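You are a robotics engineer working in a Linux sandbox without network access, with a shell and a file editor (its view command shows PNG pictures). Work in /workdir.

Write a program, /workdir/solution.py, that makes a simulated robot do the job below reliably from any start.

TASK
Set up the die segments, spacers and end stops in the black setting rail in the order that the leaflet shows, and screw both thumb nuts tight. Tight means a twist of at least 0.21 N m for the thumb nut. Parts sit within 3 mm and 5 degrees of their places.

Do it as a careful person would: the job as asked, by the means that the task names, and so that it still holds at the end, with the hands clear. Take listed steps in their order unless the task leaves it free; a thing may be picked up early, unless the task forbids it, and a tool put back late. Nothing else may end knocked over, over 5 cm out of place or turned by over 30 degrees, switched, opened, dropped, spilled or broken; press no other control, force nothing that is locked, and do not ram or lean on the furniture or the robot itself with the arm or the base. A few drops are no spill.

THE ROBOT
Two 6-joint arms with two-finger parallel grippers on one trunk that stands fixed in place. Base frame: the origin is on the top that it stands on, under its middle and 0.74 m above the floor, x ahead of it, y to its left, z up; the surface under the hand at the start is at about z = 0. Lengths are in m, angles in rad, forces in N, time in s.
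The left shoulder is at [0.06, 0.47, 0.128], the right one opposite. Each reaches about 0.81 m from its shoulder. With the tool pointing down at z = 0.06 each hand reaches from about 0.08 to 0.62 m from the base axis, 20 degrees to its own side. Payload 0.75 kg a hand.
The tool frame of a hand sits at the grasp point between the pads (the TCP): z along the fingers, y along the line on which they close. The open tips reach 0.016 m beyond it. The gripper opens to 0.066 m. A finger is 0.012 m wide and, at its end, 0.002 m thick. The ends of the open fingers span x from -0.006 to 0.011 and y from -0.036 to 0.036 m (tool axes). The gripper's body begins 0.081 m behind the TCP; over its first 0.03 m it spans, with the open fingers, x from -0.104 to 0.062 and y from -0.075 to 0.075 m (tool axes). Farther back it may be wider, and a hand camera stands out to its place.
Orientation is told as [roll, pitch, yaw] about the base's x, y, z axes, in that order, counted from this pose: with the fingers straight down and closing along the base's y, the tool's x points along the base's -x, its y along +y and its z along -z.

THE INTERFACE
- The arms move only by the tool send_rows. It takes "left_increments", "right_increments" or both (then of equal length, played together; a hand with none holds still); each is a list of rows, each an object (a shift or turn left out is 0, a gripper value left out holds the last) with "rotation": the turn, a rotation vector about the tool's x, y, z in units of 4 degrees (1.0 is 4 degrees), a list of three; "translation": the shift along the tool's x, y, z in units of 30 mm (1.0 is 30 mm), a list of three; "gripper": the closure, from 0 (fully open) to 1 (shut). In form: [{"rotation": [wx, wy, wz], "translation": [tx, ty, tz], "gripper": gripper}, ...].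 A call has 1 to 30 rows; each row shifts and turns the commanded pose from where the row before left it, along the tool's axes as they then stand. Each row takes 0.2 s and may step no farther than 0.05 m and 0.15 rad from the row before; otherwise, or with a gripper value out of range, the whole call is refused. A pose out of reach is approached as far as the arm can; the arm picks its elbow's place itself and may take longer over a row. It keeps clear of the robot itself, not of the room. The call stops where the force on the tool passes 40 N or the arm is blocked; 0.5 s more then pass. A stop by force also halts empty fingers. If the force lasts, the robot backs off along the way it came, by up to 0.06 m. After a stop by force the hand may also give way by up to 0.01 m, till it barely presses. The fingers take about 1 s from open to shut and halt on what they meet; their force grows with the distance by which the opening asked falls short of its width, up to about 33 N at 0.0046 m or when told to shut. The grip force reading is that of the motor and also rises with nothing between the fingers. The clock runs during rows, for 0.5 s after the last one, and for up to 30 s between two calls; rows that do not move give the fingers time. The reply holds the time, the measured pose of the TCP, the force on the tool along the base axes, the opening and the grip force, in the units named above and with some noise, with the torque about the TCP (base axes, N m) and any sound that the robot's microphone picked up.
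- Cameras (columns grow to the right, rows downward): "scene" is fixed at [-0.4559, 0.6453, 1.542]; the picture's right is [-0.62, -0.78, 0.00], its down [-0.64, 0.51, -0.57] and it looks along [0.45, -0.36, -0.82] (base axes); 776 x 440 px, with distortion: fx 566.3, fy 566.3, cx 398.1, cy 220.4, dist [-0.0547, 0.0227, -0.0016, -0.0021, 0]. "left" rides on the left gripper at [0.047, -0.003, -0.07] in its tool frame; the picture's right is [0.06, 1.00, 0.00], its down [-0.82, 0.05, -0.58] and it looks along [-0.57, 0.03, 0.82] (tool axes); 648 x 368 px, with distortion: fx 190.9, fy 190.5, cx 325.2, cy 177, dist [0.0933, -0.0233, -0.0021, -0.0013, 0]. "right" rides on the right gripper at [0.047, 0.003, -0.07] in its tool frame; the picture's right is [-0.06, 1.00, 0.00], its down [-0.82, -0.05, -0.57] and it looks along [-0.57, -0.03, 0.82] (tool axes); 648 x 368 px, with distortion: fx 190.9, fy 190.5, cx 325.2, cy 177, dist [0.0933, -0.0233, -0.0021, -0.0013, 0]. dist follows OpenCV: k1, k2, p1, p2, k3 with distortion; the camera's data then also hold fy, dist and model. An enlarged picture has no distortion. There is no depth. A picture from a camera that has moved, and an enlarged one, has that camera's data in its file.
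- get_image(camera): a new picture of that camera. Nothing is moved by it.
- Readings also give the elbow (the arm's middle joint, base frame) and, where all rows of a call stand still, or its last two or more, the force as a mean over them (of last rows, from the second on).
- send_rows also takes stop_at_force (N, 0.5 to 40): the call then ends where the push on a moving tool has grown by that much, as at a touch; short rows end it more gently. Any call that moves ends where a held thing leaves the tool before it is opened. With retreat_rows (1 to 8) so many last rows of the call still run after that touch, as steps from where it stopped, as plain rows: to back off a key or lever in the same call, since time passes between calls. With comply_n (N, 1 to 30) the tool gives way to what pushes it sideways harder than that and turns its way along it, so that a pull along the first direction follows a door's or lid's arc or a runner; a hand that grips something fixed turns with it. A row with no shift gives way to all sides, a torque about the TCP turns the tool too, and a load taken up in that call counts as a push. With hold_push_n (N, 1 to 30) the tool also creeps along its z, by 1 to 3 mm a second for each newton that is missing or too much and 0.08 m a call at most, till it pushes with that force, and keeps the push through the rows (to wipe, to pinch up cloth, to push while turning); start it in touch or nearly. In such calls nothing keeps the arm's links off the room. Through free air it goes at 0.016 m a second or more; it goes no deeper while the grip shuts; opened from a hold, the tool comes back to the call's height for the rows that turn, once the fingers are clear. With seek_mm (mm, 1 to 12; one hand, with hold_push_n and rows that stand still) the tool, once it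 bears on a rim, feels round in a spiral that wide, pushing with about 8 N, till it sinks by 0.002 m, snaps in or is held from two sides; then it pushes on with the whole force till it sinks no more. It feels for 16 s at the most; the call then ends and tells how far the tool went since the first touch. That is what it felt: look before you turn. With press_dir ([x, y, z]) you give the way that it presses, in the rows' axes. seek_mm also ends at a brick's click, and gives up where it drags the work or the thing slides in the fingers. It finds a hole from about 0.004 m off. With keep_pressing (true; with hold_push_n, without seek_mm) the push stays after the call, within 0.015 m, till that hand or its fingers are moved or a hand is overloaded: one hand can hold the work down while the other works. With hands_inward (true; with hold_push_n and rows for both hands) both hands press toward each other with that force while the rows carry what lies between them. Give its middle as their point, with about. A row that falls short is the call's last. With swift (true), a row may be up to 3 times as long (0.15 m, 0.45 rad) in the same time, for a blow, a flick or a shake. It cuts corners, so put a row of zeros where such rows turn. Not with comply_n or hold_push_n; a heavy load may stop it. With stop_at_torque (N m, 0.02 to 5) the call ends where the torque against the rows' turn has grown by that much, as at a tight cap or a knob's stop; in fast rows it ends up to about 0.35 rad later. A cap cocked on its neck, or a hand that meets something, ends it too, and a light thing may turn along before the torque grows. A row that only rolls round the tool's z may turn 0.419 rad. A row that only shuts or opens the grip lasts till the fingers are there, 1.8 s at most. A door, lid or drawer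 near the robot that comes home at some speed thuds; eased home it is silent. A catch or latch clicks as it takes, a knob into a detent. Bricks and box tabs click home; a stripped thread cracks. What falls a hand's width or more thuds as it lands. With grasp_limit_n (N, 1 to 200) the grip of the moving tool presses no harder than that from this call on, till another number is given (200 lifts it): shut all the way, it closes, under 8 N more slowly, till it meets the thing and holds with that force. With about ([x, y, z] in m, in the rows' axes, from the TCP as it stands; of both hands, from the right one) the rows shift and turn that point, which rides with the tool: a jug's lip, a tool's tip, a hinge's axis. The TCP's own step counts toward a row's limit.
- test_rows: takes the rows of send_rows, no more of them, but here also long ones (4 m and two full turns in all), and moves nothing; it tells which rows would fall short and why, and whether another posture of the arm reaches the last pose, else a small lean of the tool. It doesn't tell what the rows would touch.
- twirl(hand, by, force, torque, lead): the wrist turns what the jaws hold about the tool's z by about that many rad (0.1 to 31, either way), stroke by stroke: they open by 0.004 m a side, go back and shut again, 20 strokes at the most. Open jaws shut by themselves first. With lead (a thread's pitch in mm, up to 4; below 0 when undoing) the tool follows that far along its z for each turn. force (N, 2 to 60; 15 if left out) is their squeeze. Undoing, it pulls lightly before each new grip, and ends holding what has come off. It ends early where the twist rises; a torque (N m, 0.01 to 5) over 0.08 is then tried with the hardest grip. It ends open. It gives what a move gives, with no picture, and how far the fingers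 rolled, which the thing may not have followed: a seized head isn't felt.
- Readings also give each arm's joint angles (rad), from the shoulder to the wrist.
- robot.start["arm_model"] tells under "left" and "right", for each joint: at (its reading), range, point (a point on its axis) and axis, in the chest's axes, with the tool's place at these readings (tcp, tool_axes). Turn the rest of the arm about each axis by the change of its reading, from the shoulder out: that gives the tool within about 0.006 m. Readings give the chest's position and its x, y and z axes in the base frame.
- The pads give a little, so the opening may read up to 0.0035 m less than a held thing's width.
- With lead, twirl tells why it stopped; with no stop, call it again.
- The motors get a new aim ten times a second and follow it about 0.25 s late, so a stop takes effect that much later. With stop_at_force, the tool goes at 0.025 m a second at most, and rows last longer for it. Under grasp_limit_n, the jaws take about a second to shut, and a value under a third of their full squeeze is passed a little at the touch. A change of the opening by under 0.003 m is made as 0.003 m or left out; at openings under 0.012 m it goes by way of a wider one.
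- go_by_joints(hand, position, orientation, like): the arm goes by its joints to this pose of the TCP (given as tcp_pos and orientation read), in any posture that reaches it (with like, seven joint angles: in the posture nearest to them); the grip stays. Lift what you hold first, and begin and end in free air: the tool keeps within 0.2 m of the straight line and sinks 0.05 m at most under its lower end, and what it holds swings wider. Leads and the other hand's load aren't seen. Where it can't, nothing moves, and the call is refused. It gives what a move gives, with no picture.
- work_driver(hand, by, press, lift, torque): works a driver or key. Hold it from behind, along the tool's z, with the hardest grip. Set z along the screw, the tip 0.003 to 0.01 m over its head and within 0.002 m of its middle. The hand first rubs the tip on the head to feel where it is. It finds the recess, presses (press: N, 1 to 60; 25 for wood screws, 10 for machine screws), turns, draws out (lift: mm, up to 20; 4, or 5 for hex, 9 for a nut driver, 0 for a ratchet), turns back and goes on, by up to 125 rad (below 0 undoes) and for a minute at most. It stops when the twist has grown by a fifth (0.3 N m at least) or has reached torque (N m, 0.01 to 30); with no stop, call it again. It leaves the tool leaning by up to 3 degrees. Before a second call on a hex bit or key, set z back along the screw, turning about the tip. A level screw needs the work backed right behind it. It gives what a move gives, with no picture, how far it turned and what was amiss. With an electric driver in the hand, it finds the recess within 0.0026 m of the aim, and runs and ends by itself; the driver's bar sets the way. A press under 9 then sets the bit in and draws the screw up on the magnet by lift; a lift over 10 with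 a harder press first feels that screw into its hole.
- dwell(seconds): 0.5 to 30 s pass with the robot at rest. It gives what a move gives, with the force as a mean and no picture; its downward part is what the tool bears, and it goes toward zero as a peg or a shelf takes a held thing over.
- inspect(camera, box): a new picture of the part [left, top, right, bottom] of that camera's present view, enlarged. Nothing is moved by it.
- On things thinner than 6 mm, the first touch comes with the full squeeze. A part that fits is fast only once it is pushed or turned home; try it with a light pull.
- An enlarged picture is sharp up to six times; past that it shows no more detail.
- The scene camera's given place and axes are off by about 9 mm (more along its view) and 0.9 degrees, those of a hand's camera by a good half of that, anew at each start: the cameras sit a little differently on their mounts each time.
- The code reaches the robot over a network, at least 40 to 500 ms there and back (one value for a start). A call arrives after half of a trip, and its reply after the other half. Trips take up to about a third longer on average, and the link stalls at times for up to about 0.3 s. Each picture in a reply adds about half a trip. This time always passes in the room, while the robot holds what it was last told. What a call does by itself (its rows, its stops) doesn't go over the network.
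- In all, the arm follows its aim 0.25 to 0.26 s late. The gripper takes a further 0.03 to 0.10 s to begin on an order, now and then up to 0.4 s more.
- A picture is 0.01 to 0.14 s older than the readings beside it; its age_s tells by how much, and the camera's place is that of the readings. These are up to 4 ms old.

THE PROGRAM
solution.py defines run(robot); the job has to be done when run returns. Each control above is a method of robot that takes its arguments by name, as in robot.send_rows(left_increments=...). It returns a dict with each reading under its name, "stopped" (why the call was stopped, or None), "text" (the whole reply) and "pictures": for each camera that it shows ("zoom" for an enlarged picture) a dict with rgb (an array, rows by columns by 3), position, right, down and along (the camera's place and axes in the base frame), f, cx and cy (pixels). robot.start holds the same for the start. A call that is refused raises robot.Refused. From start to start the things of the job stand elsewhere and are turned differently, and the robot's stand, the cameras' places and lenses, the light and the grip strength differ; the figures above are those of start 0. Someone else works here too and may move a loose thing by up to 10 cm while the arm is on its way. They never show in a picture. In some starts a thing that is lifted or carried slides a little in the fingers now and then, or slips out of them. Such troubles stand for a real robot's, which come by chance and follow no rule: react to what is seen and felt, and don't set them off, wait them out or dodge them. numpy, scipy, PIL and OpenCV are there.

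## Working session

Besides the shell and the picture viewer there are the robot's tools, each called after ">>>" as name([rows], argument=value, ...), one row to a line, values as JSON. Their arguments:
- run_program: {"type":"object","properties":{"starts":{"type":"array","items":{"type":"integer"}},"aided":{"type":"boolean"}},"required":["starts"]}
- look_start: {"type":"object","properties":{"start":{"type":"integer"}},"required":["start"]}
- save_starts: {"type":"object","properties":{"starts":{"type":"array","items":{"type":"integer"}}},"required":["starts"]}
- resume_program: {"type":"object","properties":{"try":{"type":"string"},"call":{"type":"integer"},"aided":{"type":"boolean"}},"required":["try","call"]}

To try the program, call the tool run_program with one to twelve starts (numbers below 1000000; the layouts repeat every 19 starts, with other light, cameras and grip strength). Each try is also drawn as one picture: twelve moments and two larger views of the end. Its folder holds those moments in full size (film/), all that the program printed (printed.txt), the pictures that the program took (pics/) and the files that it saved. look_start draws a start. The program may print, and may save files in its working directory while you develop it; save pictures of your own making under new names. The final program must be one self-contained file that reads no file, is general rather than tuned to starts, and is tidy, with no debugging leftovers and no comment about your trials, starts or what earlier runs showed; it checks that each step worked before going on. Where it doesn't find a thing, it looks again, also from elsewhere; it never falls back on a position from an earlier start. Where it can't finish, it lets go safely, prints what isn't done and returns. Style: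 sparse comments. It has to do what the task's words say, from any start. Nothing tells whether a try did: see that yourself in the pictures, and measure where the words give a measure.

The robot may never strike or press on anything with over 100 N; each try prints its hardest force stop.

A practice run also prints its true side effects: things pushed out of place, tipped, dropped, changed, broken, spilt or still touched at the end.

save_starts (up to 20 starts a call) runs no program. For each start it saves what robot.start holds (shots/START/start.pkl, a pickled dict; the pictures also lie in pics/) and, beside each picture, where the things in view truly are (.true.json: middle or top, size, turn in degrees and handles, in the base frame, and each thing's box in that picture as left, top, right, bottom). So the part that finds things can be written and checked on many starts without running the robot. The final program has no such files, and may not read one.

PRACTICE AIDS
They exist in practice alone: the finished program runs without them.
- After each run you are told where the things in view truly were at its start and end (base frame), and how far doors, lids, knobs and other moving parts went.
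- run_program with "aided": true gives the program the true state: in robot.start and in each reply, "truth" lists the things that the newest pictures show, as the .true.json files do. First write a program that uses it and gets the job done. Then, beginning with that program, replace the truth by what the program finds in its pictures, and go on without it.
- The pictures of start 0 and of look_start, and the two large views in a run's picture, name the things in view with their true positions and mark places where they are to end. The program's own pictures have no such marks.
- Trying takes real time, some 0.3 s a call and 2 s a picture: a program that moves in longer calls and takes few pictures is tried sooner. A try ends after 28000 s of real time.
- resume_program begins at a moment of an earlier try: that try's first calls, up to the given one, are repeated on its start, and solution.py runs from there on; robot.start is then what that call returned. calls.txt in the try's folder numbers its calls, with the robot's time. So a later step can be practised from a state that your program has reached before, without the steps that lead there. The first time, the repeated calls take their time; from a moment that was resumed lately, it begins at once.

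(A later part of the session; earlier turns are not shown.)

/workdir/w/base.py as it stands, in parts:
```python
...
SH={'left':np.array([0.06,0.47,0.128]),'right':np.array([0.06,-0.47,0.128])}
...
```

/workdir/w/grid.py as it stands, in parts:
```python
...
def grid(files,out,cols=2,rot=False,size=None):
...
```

View /workdir/w/g.png

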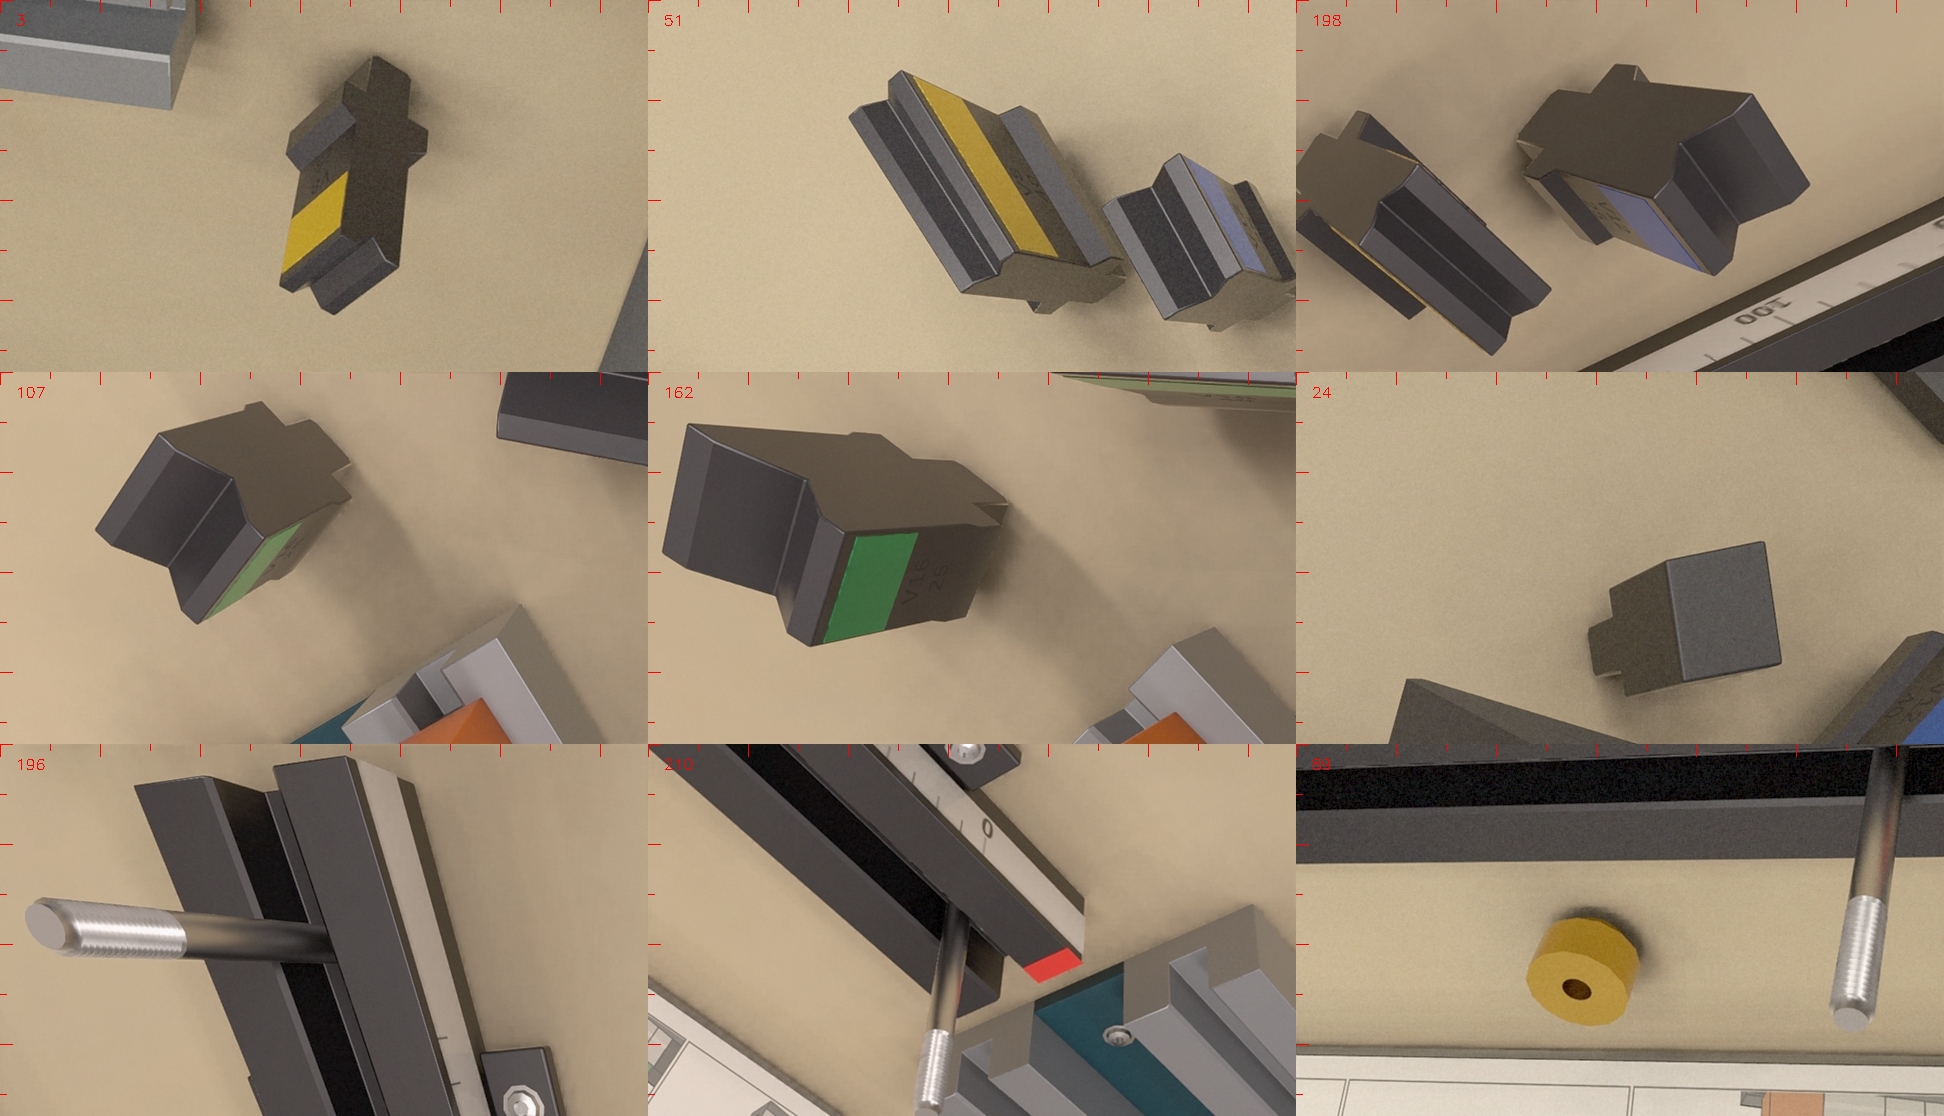

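```bash
cd /workdir; cat > w/m1.py <<'E'
import json,numpy as np
from scipy.optimize import least_squares
from scipy.spatial.transform import Rotation as Rot
J={k:json.load(open(f'runs/003_start1/pics/0{k}_zoom.json')) for k in (15,16)}
j=J[15]; R=np.array([j['right'],j['down'],j['along']]).T; C=np.array(j['position'])*1000
def n(k,u,v):
    if k==16: v-=443
    j=J[k]; return np.array([(u-j['cx'])/j['f'],(v-j['cy'])/j['f'],1])
pts=[(n(15,464,257),(253,-29,18)),(n(15,658,255),(169,-129,18)),(n(15,732,147),(197,-240,43)),(n(16,536,578),(267.5,-472,74)),(n(16,374,809),(197,-240,43)),(n(15,503,267),(186,3,61)),(n(15,499,46),(391,-194,61))]
def res(x):
    Rr=Rot.from_rotvec(x[:3]).as_matrix()@R; o=[]
    for a,P in pts:
        X=Rr.T@(np.array(P)-C-x[3:]); o+=list((X/X[2]-a)[:2]*1000)
    return o+list(x[3:]/10)
x=least_squares(res,np.zeros(6)); print(x.x,np.round(x.fun,1)); x=x.x
Rr=Rot.from_rotvec(x[:3]).as_matrix()@R; C=C+x[3:]
def bp(k,u,v,ax,val):
    d=Rr@n(k,u,v); return np.round(C+d*(val-C[ax])/d[ax],1)
a=bp(15,209,371,2,0); print('rail near-left foot',a)
print('top',bp(15,206,340,0,a[0]),'far foot',bp(15,167,337,2,0),'far top',bp(15,164,305,1,a[1]))
print('slot',[bp(15,u,v,1,a[1]) for u,v in ((177,317),(179,338),(192,329),(195,350))])
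print('red',bp(15,218,334,0,a[0]),'scale',bp(15,207,346,0,a[0]),bp(15,208,364,0,a[0]))
print('right foot',bp(16,221,821,2,0),bp(16,219,780,0,a[0]))
print('studs',bp(15,217,221,0,310),bp(15,573,55,0,310),bp(16,158,680,0,310),bp(16,157,722,0,310))
print('lug',[bp(15,u,v,2,0) for u,v in ((304,349),(329,335),(562,209),(583,198))],bp(15,305,326,2,7),bp(15,562,189,2,7))
b=bp(16,312,830,2,0);print('rack',b,bp(16,312,795,0,b[0]),bp(16,585,648,0,b[0]),bp(16,582,683,2,0))
print([bp(16,u,v,1,b[1]) for u,v in ((292,779),(291,803),(272,789),(271,765),(251,752),(250,780),(200,765),(200,735),(180,722),(141,700))])
E
python3 w/m1.py
```

```text
[-3.33279474e-04  3.99026755e-03 -1.84706916e-02  5.61323359e+00
 -5.77035126e+00  8.71888421e-01] [ 0.2 -0.8 -0.6 -0.5  0.7  1.  -0.3  0.2  0.3 -1.  -0.2  0.6 -0.1  0.6
  0.6 -0.6  0.1]
rail near-left foot [286.3 160.5   0. ]
top [286.3 161.2  25.4] far foot [331.6 161.2   0. ] far top [333.  160.5  25. ]
slot [array([318.7, 160.5,  23.8]), array([318.4, 160.5,   7. ]), array([302.3, 160.5,  24.1]), array([300.7, 160.5,   8.1])]
red [286.3 151.9  25.3] scale [286.3 160.7  20.4] [286.3 160.9   5.9]
right foot [ 283.2 -220.2    0. ] [ 286.3 -218.9   26. ]
studs [310.  131.3  89.7] [ 310.  -188.6   90.5] [ 310.  -189.2   90.1] [ 310.  -190.9   63.3]
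lug [array([264.1, 101.5,   0. ]), array([264.5,  80.3,   0. ]), array([ 265.7, -138.9,    0. ]), array([ 265.5, -160.7,    0. ])] [275.1  91.6   7. ] [ 276.7 -149.8    7. ]
rack [ 244.  -251.6    0. ] [ 244.  -247.8   24.6] [ 244.  -502.4   25.6] [ 243.6 -505.9    0. ]
[array([ 261.7, -251.6,   25. ]), array([ 260.5, -251.6,    9.8]), array([ 274.7, -251.6,   12.2]), array([ 277.2, -251.6,   26.9]), array([ 292.1, -251.6,   28.5]), array([ 290.8, -251.6,   10.6]), array([ 328.2, -251.6,    3.1]), array([ 330.1, -251.6,   22.4]), array([ 345.9, -251.6,   24. ]), array([ 377.1, -251.6,   25. ])]
```

```bash
cd /workdir; cat > w/geo.py <<'E'
import numpy as np, cv2
from scipy.spatial.transform import Rotation as Rot
def rot(v): return cv2.Rodrigues(np.asarray(v,float).reshape(3,1))[0]
def rotvec(R): return Rot.from_matrix(R[:3,:3]).as_rotvec()
def pose(p=(0,0,0),R=np.eye(3)):
    T=np.eye(4); T[:3,:3]=R; T[:3,3]=p; return T
def inv(T): return pose(-T[:3,:3].T@T[:3,3],T[:3,:3].T)
def at(T,P): return np.asarray(P,float)@T[:3,:3].T+T[:3,3]
def turn(x=0,y=0,z=0): return rot([0,0,z])@rot([0,y,0])@rot([x,0,0])
def mirror(half): return [(y,z) for y,z in half]+[(-y,z) for y,z in half[::-1] if y]
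class Shape:
    def __init__(s): s.edges=[]; s.solids=[]; s.cyl=[]
    def prism(s,prof,x0,x1,dy=0):
        n=len(prof)
        for i,(y,z) in enumerate(prof):
            y2,z2=prof[(i+1)%n]
            s.edges+=[((x0,y+dy,z),(x1,y+dy,z))]+[((x,y+dy,z),(x,y2+dy,z2)) for x in (x0,x1)]
    def solid(s,prof,x0,x1,dy=0):
        p=np.array(prof,float)+[dy,0]; d=np.roll(p,-1,0)-p; n=np.c_[d[:,1],-d[:,0]]; n/=np.linalg.norm(n,axis=1)[:,None]
        n*=np.sign(((p-p.mean(0))*n).sum(1))[:,None]
        s.solids.append(np.r_[np.c_[0*n[:,0],n,(n*p).sum(1)],[[1,0,0,x1],[-1,0,0,-x0]]])
    def box(s,x0,x1,y0,y1,z0,z1,edges=False):
        pr=[(y0,z0),(y1,z0),(y1,z1),(y0,z1)]; s.solid(pr,x0,x1)
        if edges: s.prism(pr,x0,x1)
    def loop(s,P): s.edges+=[(P[i],P[(i+1)%len(P)]) for i in range(len(P))]
    def ring(s,x,y,z,r,n=16): s.loop([(x+r*np.cos(a),y+r*np.sin(a),z) for a in np.arange(n)*2*np.pi/n])
D0=dict(tw=6.5,th=15,tc=1.5,sw=13,s1=21,s2=25,H=61,wy=7,wb=9,wg=12,vy=4,vb=6,vg=8,dy=4.1,db=6.2,dg=8.3,b0=45,b1=58,bi=1,
 rl=190,rw=23,rh=26,sl=7,ch=1.5,rf=10,sx=160,sr=4,st=90,red=10,sc0=5,sc1=21,lx=120,ll=10,ly=45,lh=5,
 k0=220,k1=477,ky=42.5,kw=23,kh=28,kf=12,kb=6,ks=7,kc=1.5,hole=5,eh=54,el=18,ew=13,ph=43,pl=10,pw=13,nr=15,nh=18,n0=6,nhole=4,sth=64,sc=1)
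def die(c,L,D):
    s=Shape(); w=D['w'+c]; v=D['v'+c]; H=D['H']; d=D['d'+c]; h=L/2
    s.prism(mirror([(D['tw']-D['tc'],0),(D['tw'],D['tc']),(D['tw'],D['th']),(D['sw'],D['th']),(D['sw'],D['s1']),(w,D['s2']),(w,H),(v,H),(0,H-d)]),-h,h)
    s.solid(mirror([(D['tw']-D['tc'],0),(D['tw'],D['tc']),(D['tw'],20)]),-h,h)
    s.solid(mirror([(D['sw'],D['th']),(D['sw'],D['s1']),(w,D['s2'])]),-h,h)
    for g in (1,-1):
        s.solid([(-g,20),(g*w,20),(g*w,H),(g*v,H),(-g,H-d-d/v)],-h,h)
        a=h-D['bi']; s.loop([(-a,g*w,D['b0']),(a,g*w,D['b0']),(a,g*w,D['b1']),(-a,g*w,D['b1'])])
    return s
def block(h,w,th,H,D):
    s=Shape(); t=[(D['tw']-D['tc'],0),(D['tw'],D['tc'])]
    s.prism(mirror(t+[(D['tw'],th),(w,th),(w,H)]),-h,h); s.solid(mirror(t+[(D['tw'],20)]),-h,h); s.box(-h,h,-w,w,th,H); return s
def channel(s,x0,x1,dy,w,h,sl,ch,f):
    s.prism(mirror([(w,0),(w,h),(sl+ch,h),(sl,h-ch),(sl,f)]),x0,x1,dy); s.box(x0,x1,dy-w,dy+w,0,f)
    for g in (1,-1): s.solid([(g*sl,0),(g*w,0),(g*w,h),(g*(sl+ch),h),(g*sl,h-ch)],x0,x1,dy)
def make(name,D):
    if 'die' in name:
        a,c=name.split()[:2]; return die(c[0],dict(short=15,middle=25,long=40,longest=60)[a],D)
    if name=='spacer block': return block(D['pl'],D['pw'],D['th'],D['ph'],D)
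    if name=='end stop':
        s=block(D['el'],D['ew'],8,D['eh'],D); s.ring(0,0,D['eh'],D['hole']); return s
    s=Shape()
    if name=='thumb nut':
        s.ring(0,0,D['nh'],D['nr'],24); s.ring(0,0,D['n0'],D['nr'],24); s.ring(0,0,D['nh'],D['nhole'])
        a=np.arange(24)*np.pi/12; s.solids.append(np.r_[np.c_[np.cos(a),np.sin(a),0*a,0*a+D['nr']-.2],[[0,0,1,D['nh']],[0,0,-1,-D['n0']]]]); s.cyl.append((0,0,D['n0'],D['nh'],D['nr']))
    if name=='rail':
        L=D['rl'];w=D['rw'];h=D['rh']
        channel(s,-L,L,0,w,h,D['sl'],D['ch'],D['rf'])
        s.edges+=[((-L,-w,z),(L,-w,z)) for z in (D['sc0'],D['sc1'])]+[((D['red']-L,-w,h),(D['red']-L,-9,h))]
        for g in (1,-1):
            x=g*D['sx']; s.cyl.append((x,0,30,D['st']-2,D['sr'])); s.ring(x,0,D['st'],D['sr']-D['sc'],12); s.box(x-2.7,x+2.7,-2.7,2.7,0,D['st']-1)
            for y0,y1 in ((w,D['ly']),(-D['ly'],-w)): s.box(g*D['lx']-D['ll'],g*D['lx']+D['ll'],y0,y1,0,D['lh'],True)
    if name=='rack':
        for x0,x1 in ((D['k0'],D['k1']),(-D['k1'],-D['k0'])):
            for g in (1,-1): channel(s,x0,x1,g*D['ky'],D['kw'],D['kh'],D['ks'],D['kc'],D['kf'])
            y=D['ky']-D['kw']; s.box(x0,x1,-y,y,0,D['kb'],True)
    return s
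def hidden(solids,eye,P,margin=-0.15):
    out=np.zeros(len(P),bool)
    for S in solids:
        e=S[:,3]+margin-S[:,:3]@eye; d=(P-eye)@S[:,:3].T; d[np.abs(d)<1e-9]=1e-9; t=e/d
        out|=np.maximum(np.where(d<0,t,0).max(1),0)<np.minimum(np.where(d>0,t,1).min(1),1)
    return out
_maps={}
class View:
    def __init__(s,pic):
        s.f=pic['f']; s.c=np.array([pic['cx'],pic['cy']]); im=pic['rgb']; s.h,s.w=im.shape[:2]
        s.T=pose(np.array(pic['position'])*1000,Rot.from_matrix(np.array([pic['right'],pic['down'],pic['along']]).T).as_matrix()); s.T0=s.T.copy()
        if 'dist' in pic:
            K=np.array([[s.f,0,s.c[0]],[0,pic['fy'],s.c[1]],[0,0,1]]); K2=K.copy(); K2[1,1]=s.f
            m=cv2.initUndistortRectifyMap(K,np.array(pic['dist']),None,K2,(s.w,s.h),cv2.CV_32FC1); im=cv2.remap(im,*m,cv2.INTER_CUBIC,borderMode=cv2.BORDER_REPLICATE)
            s.ok=(m[0]>2)&(m[0]<s.w-3)&(m[1]>2)&(m[1]<s.h-3)
        else: s.ok=np.ones((s.h,s.w),bool)
        s.rgb=im
    @property
    def im(s): return cv2.GaussianBlur(np.sqrt(s.rgb.astype(np.float32)+4)*16,(0,0),0.7)
    def proj(s,P,T=None):
        X=at(inv(s.T if T is None else T),P); return X[...,:2]/np.maximum(X[...,2:],1)*s.f+s.c
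def edges_of(shape,eye):
    E=list(shape.edges)
    for x,y,z0,z1,r in shape.cyl:
        a=np.arctan2(eye[1]-y,eye[0]-x); b=np.arccos(min(1,r/np.hypot(eye[1]-y,eye[0]-x)))
        for g in (1,-1): E.append([(x+r*np.cos(a+g*b),y+r*np.sin(a+g*b),z) for z in (z0,z1)])
    return np.array(E,float)
def sample(view,objs,k,spacing,fmask=None):
    sh,T=objs[k]; eye=at(inv(T),view.T[:3,3]); E=edges_of(sh,eye); W=at(T,E)
    Ln=np.linalg.norm(E[:,1]-E[:,0],axis=1); d=np.linalg.norm(E.mean(1)-eye,axis=1)
    n=np.clip(np.round(Ln*view.f/d/spacing+.3),0,400).astype(int)
    idx=np.repeat(np.arange(len(E)),n); t=(np.arange(n.sum())-np.repeat(np.cumsum(n)-n,n)+.5)/n[idx]
    dr=(W[:,1]-W[:,0])[idx]; P=W[idx,0]+t[:,None]*dr
    u=view.proj(P); ok=(u>3).all(1)&(u[:,0]<view.w-4)&(u[:,1]<view.h-4)&(np.linalg.norm(u-view.c,axis=1)<1.65*view.f)
    ok[ok]=view.ok[u[ok,1].astype(int),u[ok,0].astype(int)]
    if fmask is not None:
        v=((u[ok]-view.c)/view.f*190.9+[325.2,177]).astype(int); ok[ok]=~fmask[v[:,1].clip(0,367),v[:,0].clip(0,647)]
    for s2,T2 in objs:
        if not ok.any(): break
        Ti=inv(T2); ok[ok]=~hidden(s2.solids,at(Ti,view.T[:3,3]),at(Ti,P[ok]))
    P=P[ok]; u=u[ok]; dr=dr[ok]; tg=view.proj(P+dr/np.linalg.norm(dr,axis=1)[:,None]*.1)-u; tg/=np.linalg.norm(tg,axis=1)[:,None]+1e-12
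    return idx[ok],t[ok],P,u,np.c_[-tg[:,1],tg[:,0]]
def search(im,u,n,reach,keep=3,thr=2.5):
    s=np.arange(-reach-1,reach+1.01,1.0); tg=np.c_[n[:,1],-n[:,0]]; pr=0
    for o in (-1.5,0,1.5):
        m=(u[:,None]+o*tg[:,None]+s[None,:,None]*n[:,None]).astype(np.float32); pr=pr+cv2.remap(im,m,None,cv2.INTER_LINEAR,borderMode=cv2.BORDER_REPLICATE)/3
    g=np.sqrt((np.diff(pr,axis=1)**2).mean(2)); c=g[:,1:-1]; l=g[:,:-2]; r=g[:,2:]
    pk=np.where((c>=l)&(c>r)&(c>thr),c,0); off=(s[1:-2]+.5)+0.5*(l-r)/np.minimum(l+r-2*c,-1e-6)
    o=np.argsort(-pk,1)[:,:keep]; st=np.take_along_axis(pk,o,1); off=np.take_along_axis(off,o,1); off[st==0]=1e3
    return off,st
def nearest(off,st,d):
    r=d[:,None]-off; j=np.abs(r).argmin(1)[:,None]
    return np.take_along_axis(r,j,1)[:,0],np.take_along_axis(st,j,1)[:,0]
def jac_point(view,P,n,T):
    X=at(inv(T),P); g=np.c_[n,-(n*X[:,:2]).sum(1)/X[:,2]]*view.f/X[:,2:]; return g@T[:3,:3].T
def nudge(T,x,c=None):
    c=T[:3,3] if c is None else c; R=rot(x[3:6]); return pose(c+x[:3]+R@(T[:3,3]-c),R@T[:3,:3])
def fit_cam(view,objs,fm,reaches=(8,4,2),sig=(10,.1)):
    im=view.im; Tp=view.T.copy()
    for reach in reaches:
        S=[sample(view,objs,k,5,fm) for k in range(len(objs))]; P,u,n=[np.concatenate([s[i] for s in S]) for i in (2,3,4)]
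        if len(P)<10: return 0,0,None
        off,st=search(im,u,n,reach)
        for sc in np.geomspace(reach/1.5,max(reach/4,.5),6):
            r,w=nearest(off,st,((view.proj(P)-u)*n).sum(1)); w=np.minimum(w/12,1)/(1+(r/sc)**2)**2
            g=jac_point(view,P,n,view.T); J=-np.c_[g,np.cross(P-view.T[:3,3],g)]
            Hh=J.T@(J*w[:,None]); pr=np.repeat(1/np.array(sig)**2,3); e=np.r_[view.T[:3,3]-Tp[:3,3],rotvec(view.T@inv(Tp))]
            view.T=nudge(view.T,-np.linalg.solve(Hh/sc**2/4+np.diag(pr),J.T@(w*r)/sc**2/4+pr*e))
    return len(P),(np.abs(r)<.7).mean(),Hh
def draw(view,objs,fm=None,scale=1):
    im=cv2.resize((255*(view.rgb[:,:,::-1]/255.)**.7).astype(np.uint8),None,fx=scale,fy=scale,interpolation=cv2.INTER_CUBIC)
    for k in range(len(objs)):
        for p in (sample(view,objs,k,3/scale,fm)[3]+.5)*scale-.5: im[int(round(p[1])),int(round(p[0]))]=(255,0,255)
    return im
E
cat > w/c1.py <<'E'
import sys,pickle; sys.path.insert(0,'w')
from geo import *; from grid import grid
def load(run):
    log=pickle.load(open(f'runs/{run}/log.pkl','rb')); th={}
    for d in log:
        d['v']=View(list(d.pop('pictures').values())[0])
        for t in d['truth']:
            if t['name']!='leaflet' and not any(n==t['name'] and np.linalg.norm(np.array(c)-t['centre'])<.01 for n,c in th): th[(t['name'],tuple(t['centre']))]=t
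    items=[(t['name'],pose([t['centre'][0]*1000,t['centre'][1]*1000,t['foot_top_z'][0]*1000],turn(z=np.radians(t['yaw'])))) for t in th.values()]
    c=np.mean([T[:3,3] for n,T in items if n=='end stop'],0); RT=pose([round(c[0]+42.5,-1),c[1],0],turn(z=-np.pi/2))
    items=[('rail',RT),('rack',RT)]+items
    fm={}
    for s in ('left','right'):
        m=np.percentile([d['v'].rgb[:,:,0] for d in log if d['tag']=='cal' and d['side']==s],85,axis=0)<75
        m[:130]=0; fm[s]=cv2.dilate(m.astype(np.uint8),np.ones((9,9)))>0
    return log,items,fm
def coarse(v,objs,fm,span=.12):
    S=[sample(v,objs,k,12,fm) for k in range(len(objs))]; P,u,n=[np.concatenate([s[i] for s in S]) for i in (2,3,4)]
    g=cv2.GaussianBlur(v.im,(0,0),1.5); gx=cv2.Sobel(g,-1,1,0)/8; gy=cv2.Sobel(g,-1,0,1)/8
    A=np.dstack([(gx*gx-gy*gy).mean(2),(2*gx*gy).mean(2)]); A/=((gx*gx+gy*gy).mean(2)+6)[...,None]; A[fm]=0
    a=np.arange(-span,span,.012); G=np.array(np.meshgrid(a,a,a[::2])).reshape(3,-1).T; Rs=Rot.from_rotvec(G).as_matrix()
    X=at(inv(v.T),P)@Rs; U=(X[...,:2]/X[...,2:]*v.f+v.c).astype(np.float32)
    sc=(cv2.remap(A,U,None,cv2.INTER_LINEAR)*np.c_[n[:,0]**2-n[:,1]**2,2*n[:,0]*n[:,1]]).sum((1,2))
    v.T=v.T@pose(R=Rs[sc.argmax()])
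if __name__=='__main__':
  for run in sys.argv[1:]:
    log,items,fm=load(run); objs=[(make(n,D0),T) for n,T in items]; ims=[]; out={}
    for i,d in enumerate(log):
        if d['tag']!='cal': continue
        v=d['v']; coarse(v,objs,fm[d['side']]); n,q,H=fit_cam(v,objs,fm[d['side']],(8,6,4,2)); out[i]=v.T
        if i%5==0: print(i,n,round(q,2),np.round(v.T[:3,3]-v.T0[:3,3],1),np.round(np.degrees(rotvec(v.T@inv(v.T0))),2))
        if i%7==0: ims.append(draw(v,objs,fm[d['side']]))
    pickle.dump(out,open(f'w/{run}.cam','wb'))
  grid(ims[:6],'w/g.png',2)
E
time python3 w/c1.py 005_start2 005_start3
```

```text
0 167 0.49 [-1.2 -0.2  3.2] [-3.59 -0.97  3.73]
10 1057 0.61 [5.7 6.4 3.6] [-4.25  2.46  2.95]
25 993 0.58 [2.4 9.5 4.9] [-2.82  4.43  2.68]
40 1323 0.66 [4.2 4.3 1. ] [-2.67  3.61  2.05]
55 437 0.51 [5.9 1.  3. ] [-4.08  1.47  3.48]
70 1035 0.6 [6.  9.7 1.2] [-4.07  2.41  1.85]
90 1021 0.52 [5.9 3.8 3.6] [-1.2   4.76  3.18]
105 1551 0.69 [-1.8  6.5  3.1] [ 3.02  1.41 -0.55]
120 975 0.67 [3.1 3.2 7.4] [ 2.39  2.63 -0.63]
140 652 0.52 [-3.6 -5.8  2.2] [-0.67  3.16 -1.09]
155 1041 0.51 [ 1.3 -4.4 -3.2] [-0.18  3.25  0.03]
170 744 0.6 [12.2 -4.2  9.3] [ 2.72  2.54 -0.29]
185 1073 0.59 [1.6 3.2 6.3] [ 1.05  2.88 -0.55]
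200 1199 0.72 [1.4 1.3 5.8] [ 0.51  3.38 -0.37]
205 1076 0.61 [ 7.6 -0.3  8.9] [0.94 3.18 0.26]
0 66 0.55 [ 0.9  2.1 -3.9] [ 1.13  0.2  -3.08]
10 905 0.6 [ 0.4 -0.7 -9.1] [ 0.26 -0.2  -2.76]
25 1038 0.58 [ 3.   0.7 -7.8] [ 0.44 -0.72 -3.04]
30 1221 0.63 [-2.9 -4.1 -7.4] [ 0.5  -0.36 -2.63]
45 1154 0.61 [ 0.5 -5.3 -7. ] [ 0.1  -0.63 -2.87]
50 21 0.38 [-0.2  0.1  0.5] [ 3.18  4.96 -0.44]
55 753 0.52 [ 0.7 -2.  -6.8] [ 1.56  0.11 -2.98]
70 1407 0.54 [ 1.3 -1.6 -9.1] [ 0.54 -0.41 -3.4 ]
85 917 0.54 [ 2.2 -3.  -8.1] [ 0.07 -0.81 -3.23]
105 1010 0.49 [-7.2 -4.1  0.4] [ 2.37 -2.64 -0.54]
110 1297 0.52 [-8.9 -3.2 -1.6] [ 2.75 -2.4  -1.05]
125 1050 0.56 [-8.9 10.8  1. ] [ 2.65 -0.57 -1.03]
140 1184 0.51 [-11.5  -3.3  -5. ] [ 3.67 -0.11 -0.61]
155 1068 0.51 [-3.  -3.1  2.4] [ 2.2  -0.77 -0.32]
170 929 0.54 [-4.5  4.5  8.1] [ 3.27 -2.39 -1.69]
175 1024 0.62 [-8.5  4.5  2.2] [ 2.4  -1.35 -1.65]
190 1147 0.51 [-10.6  -3.5  -4.7] [ 3.84 -0.12 -0.91]
205 1069 0.53 [-15.5   0.8  -5. ] [ 3.24 -0.15 -0.73]
real	0m52.408s
user	0m48.129s
sys	0m3.195s
```

View /workdir/w/g.png

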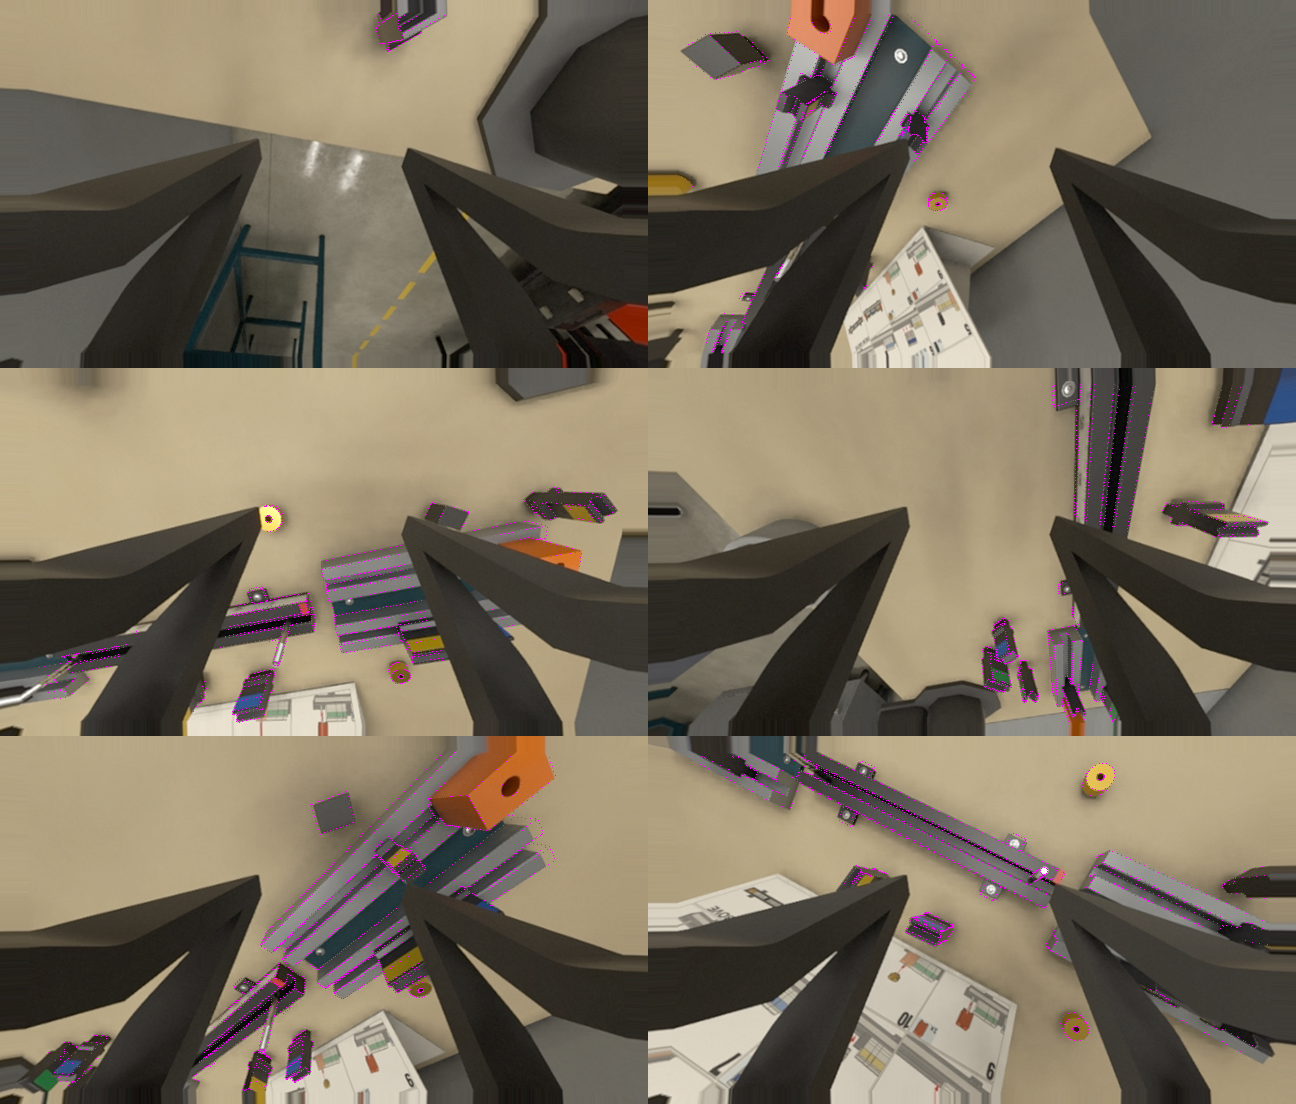

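```bash
cd /workdir; sed -i "s/(-D\['k1'\],-D\['k0'\])/(-D['k3'],-D['k2'])/; s/k0=220,/k0=220,k2=220,k3=470,/; s/k1=477/k1=470/" w/geo.py; cat > w/c2.py <<'E'
import sys,pickle; sys.path.insert(0,'w')
from c1 import *
D=dict(D0); keys=[k for k in D if k not in ('el','pl','sth')]
runs=[]
for run in ('005_start2','005_start3'):
    log,items,fm=load(run); cams=pickle.load(open(f'w/{run}.cam','rb')); groups=[]
    for i,d in enumerate(log):
        if d['tag']=='cal': groups.append([]); C=cams[i]@inv(d['v'].T0)
        d['v'].T=C@d['v'].T0; d['i']=i; groups[-1].append(d)
    runs.append(dict(run=run,items=items,prior=[T.copy() for n,T in items],fm=fm,groups=groups))
N=len(keys)+2
for R in runs: R['o']=N; N+=6*len(R['items']); R['c']=N; N+=6*len(R['groups'])
for it,(rw,rz) in enumerate([(4,12),(3,10),(3,8),(2,6),(2,4),(2,3),(2,3)]):
    names={n for R in runs for n,T in R['items']}; SH={n:make(n,D) for n in names}
    dS={n:[(j,s) for j,k in enumerate(keys) for s in [make(n,{**D,k:D[k]+.01})] if np.abs(edges_of(s,[900,0,0])-edges_of(SH[n],[900,0,0])).max()>1e-6] for n in names}
    blocks=[]
    for R in runs:
        objs=[(SH[n],T) for n,T in R['items']]
        for gi,G in enumerate(R['groups']):
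            for d in G:
                v=d['v']; im=v.im; reach=rw if d['tag']=='cal' else rz
                for k,(name,T) in enumerate(R['items']):
                    idx,t,P,u,n=sample(v,objs,k,5 if d['tag']=='cal' else 8,R['fm'][d['side']])
                    if len(P)<3: continue
                    off,st=search(im,u,n,reach,4); g=jac_point(v,P,n,v.T); eye=at(inv(T),v.T[:3,3]); E=edges_of(SH[name],eye)
                    J=[-g,-np.cross(P-v.T[:3,3],g),g,np.cross(P-T[:3,3],g),n*(d['tag']!='cal')]; cols=list(range(R['c']+6*gi,R['c']+6*gi+6))+list(range(R['o']+6*k,R['o']+6*k+6))+[len(keys),len(keys)+1]
                    for j,s in dS[name]:
                        dE=(edges_of(s,eye)-E)[idx]/.01; dP=(dE[:,0]*(1-t[:,None])+dE[:,1]*t[:,None])@T[:3,:3].T; J.append((dP*g).sum(1)[:,None]); cols.append(j)
                    blocks.append((np.hstack(J),np.array(cols),off,st,reach,d['tag']!='cal'))
    x=np.zeros(N); pr=np.zeros(N); e=np.zeros(N); pr[:len(keys)+2]=1
    for R in runs:
        for k,(name,T) in enumerate(R['items']):
            a=R['o']+6*k; pr[a:a+6]=[1e7,1e7,1e7,1e12,1e12,1e12] if k<2 else [300,300,1e7 if T[2,3]<3 else 300,1e9,1e9,1e5]; e[a:a+6]=np.r_[T[:3,3]-R['prior'][k][:3,3],rotvec(T@inv(R['prior'][k]))]
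        pr[R['c']:R['c']+6*len(R['groups'])]=np.tile([.1,.1,.1,100,100,100],len(R['groups']))
    for f in (.6,.45,.33,.25,.25):
        H=np.diag(pr); b=pr*(e+x); q=[]
        for J,c,off,st,reach,z in blocks:
            r,w=nearest(off,st,J@x[c]); w=np.minimum(w/12,1)/(1+(r/(reach*f))**2)**2*(1 if z else .5)
            H[np.ix_(c,c)]+=J.T@(J*w[:,None]); b[c]+=J.T@(w*r)
            if z: q.append(np.abs(r)<1)
        x-=np.linalg.solve(H,b)
    for j,k in enumerate(keys): D[k]+=x[j]
    for R in runs:
        R['items']=[(n,nudge(T,x[R['o']+6*k:][:6])) for k,(n,T) in enumerate(R['items'])]
        for gi,G in enumerate(R['groups']):
            for d in G:
                d['v'].T=nudge(d['v'].T,x[R['c']+6*gi:][:6])
                if d['tag']!='cal': d['v'].c=d['v'].c+x[len(keys):][:2]
    print(it,np.concatenate(q).mean(),x[len(keys):][:2],flush=True)
print({k:round(float(v),2) for k,v in D.items()})
for R in runs:
    pickle.dump({d['i']:d['v'].T for G in R['groups'] for d in G},open(f"w/{R['run']}.cam2",'wb'))
pickle.dump((D,[R['items'] for R in runs]),open('w/D.pkl','wb'))
R=runs[0]; objs=[(make(n,D),T) for n,T in R['items']]
print([(n[:9],np.round(T[:3,3],1).tolist()) for n,T in R['items'] if T[2,3]>3])
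grid([draw(d['v'],objs,R['fm'][d['side']]) for G in R['groups'] for d in G if d['i'] in (3,51,198,107,127,24,196,210,89)],'w/g.png',3)
E
time python3 w/c2.py
```

```text
0 0.7751804889032748 [0.79843823 0.92998571]
1 0.813939274724966 [-0.12222627 -0.1171921 ]
2 0.817514762984756 [0.06729907 0.07419222]
3 0.8178294845780646 [-0.18376748 -0.22210062]
4 0.8161762124435644 [0.16414464 0.2424236 ]
5 0.8099985957028507 [0.09397012 0.10970806]
6 0.8073984607606314 [-0.01918544 -0.02721446]
{'tw': 6.16, 'th': 15.02, 'tc': 0.67, 'sw': 12.91, 's1': 22.45, 's2': 25.6, 'H': 60.63, 'wy': 7.92, 'wb': 9.92, 'wg': 11.85, 'vy': 3.95, 'vb': 5.95, 'vg': 7.96, 'dy': 4.15, 'db': 6.19, 'dg': 8.48, 'b0': 40.94, 'b1': 57.71, 'bi': 0.81, 'rl': 189.93, 'rw': 23.96, 'rh': 27.55, 'sl': 6.77, 'ch': 1.11, 'rf': 10.03, 'sx': 159.81, 'sr': 3.93, 'st': 91.91, 'red': 8.14, 'sc0': 7.82, 'sc1': 24.29, 'lx': 119.85, 'll': 13.6, 'ly': 41.74, 'lh': 5.42, 'k0': 220.1, 'k2': 220.14, 'k3': 470.09, 'k1': 469.88, 'ky': 42.5, 'kw': 23.91, 'kh': 27.56, 'kf': 9.85, 'kb': 5.25, 'ks': 6.77, 'kc': 1.16, 'hole': 4.78, 'eh': 53.49, 'el': 18.0, 'ew': 12.93, 'ph': 42.34, 'pl': 10.0, 'pw': 12.8, 'nr': 14.82, 'nh': 17.65, 'n0': 5.5, 'nhole': 4.3, 'sth': 64.0, 'sc': 0.8}
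[('end stop', [317.6, 412.2, 20.0]), ('short yel', [317.4, 348.6, 13.0]), ('short blu', [402.3, 371.0, 13.1]), ('short gre', [317.4, -408.3, 13.0]), ('end stop', [317.6, -472.1, 19.9]), ('longest g', [402.7, -459.9, 12.9]), ('longest y', [402.4, 301.8, 13.1]), ('longest b', [402.6, -336.8, 13.0])]
real	2m7.620s
user	2m6.297s
sys	0m0.751s
```

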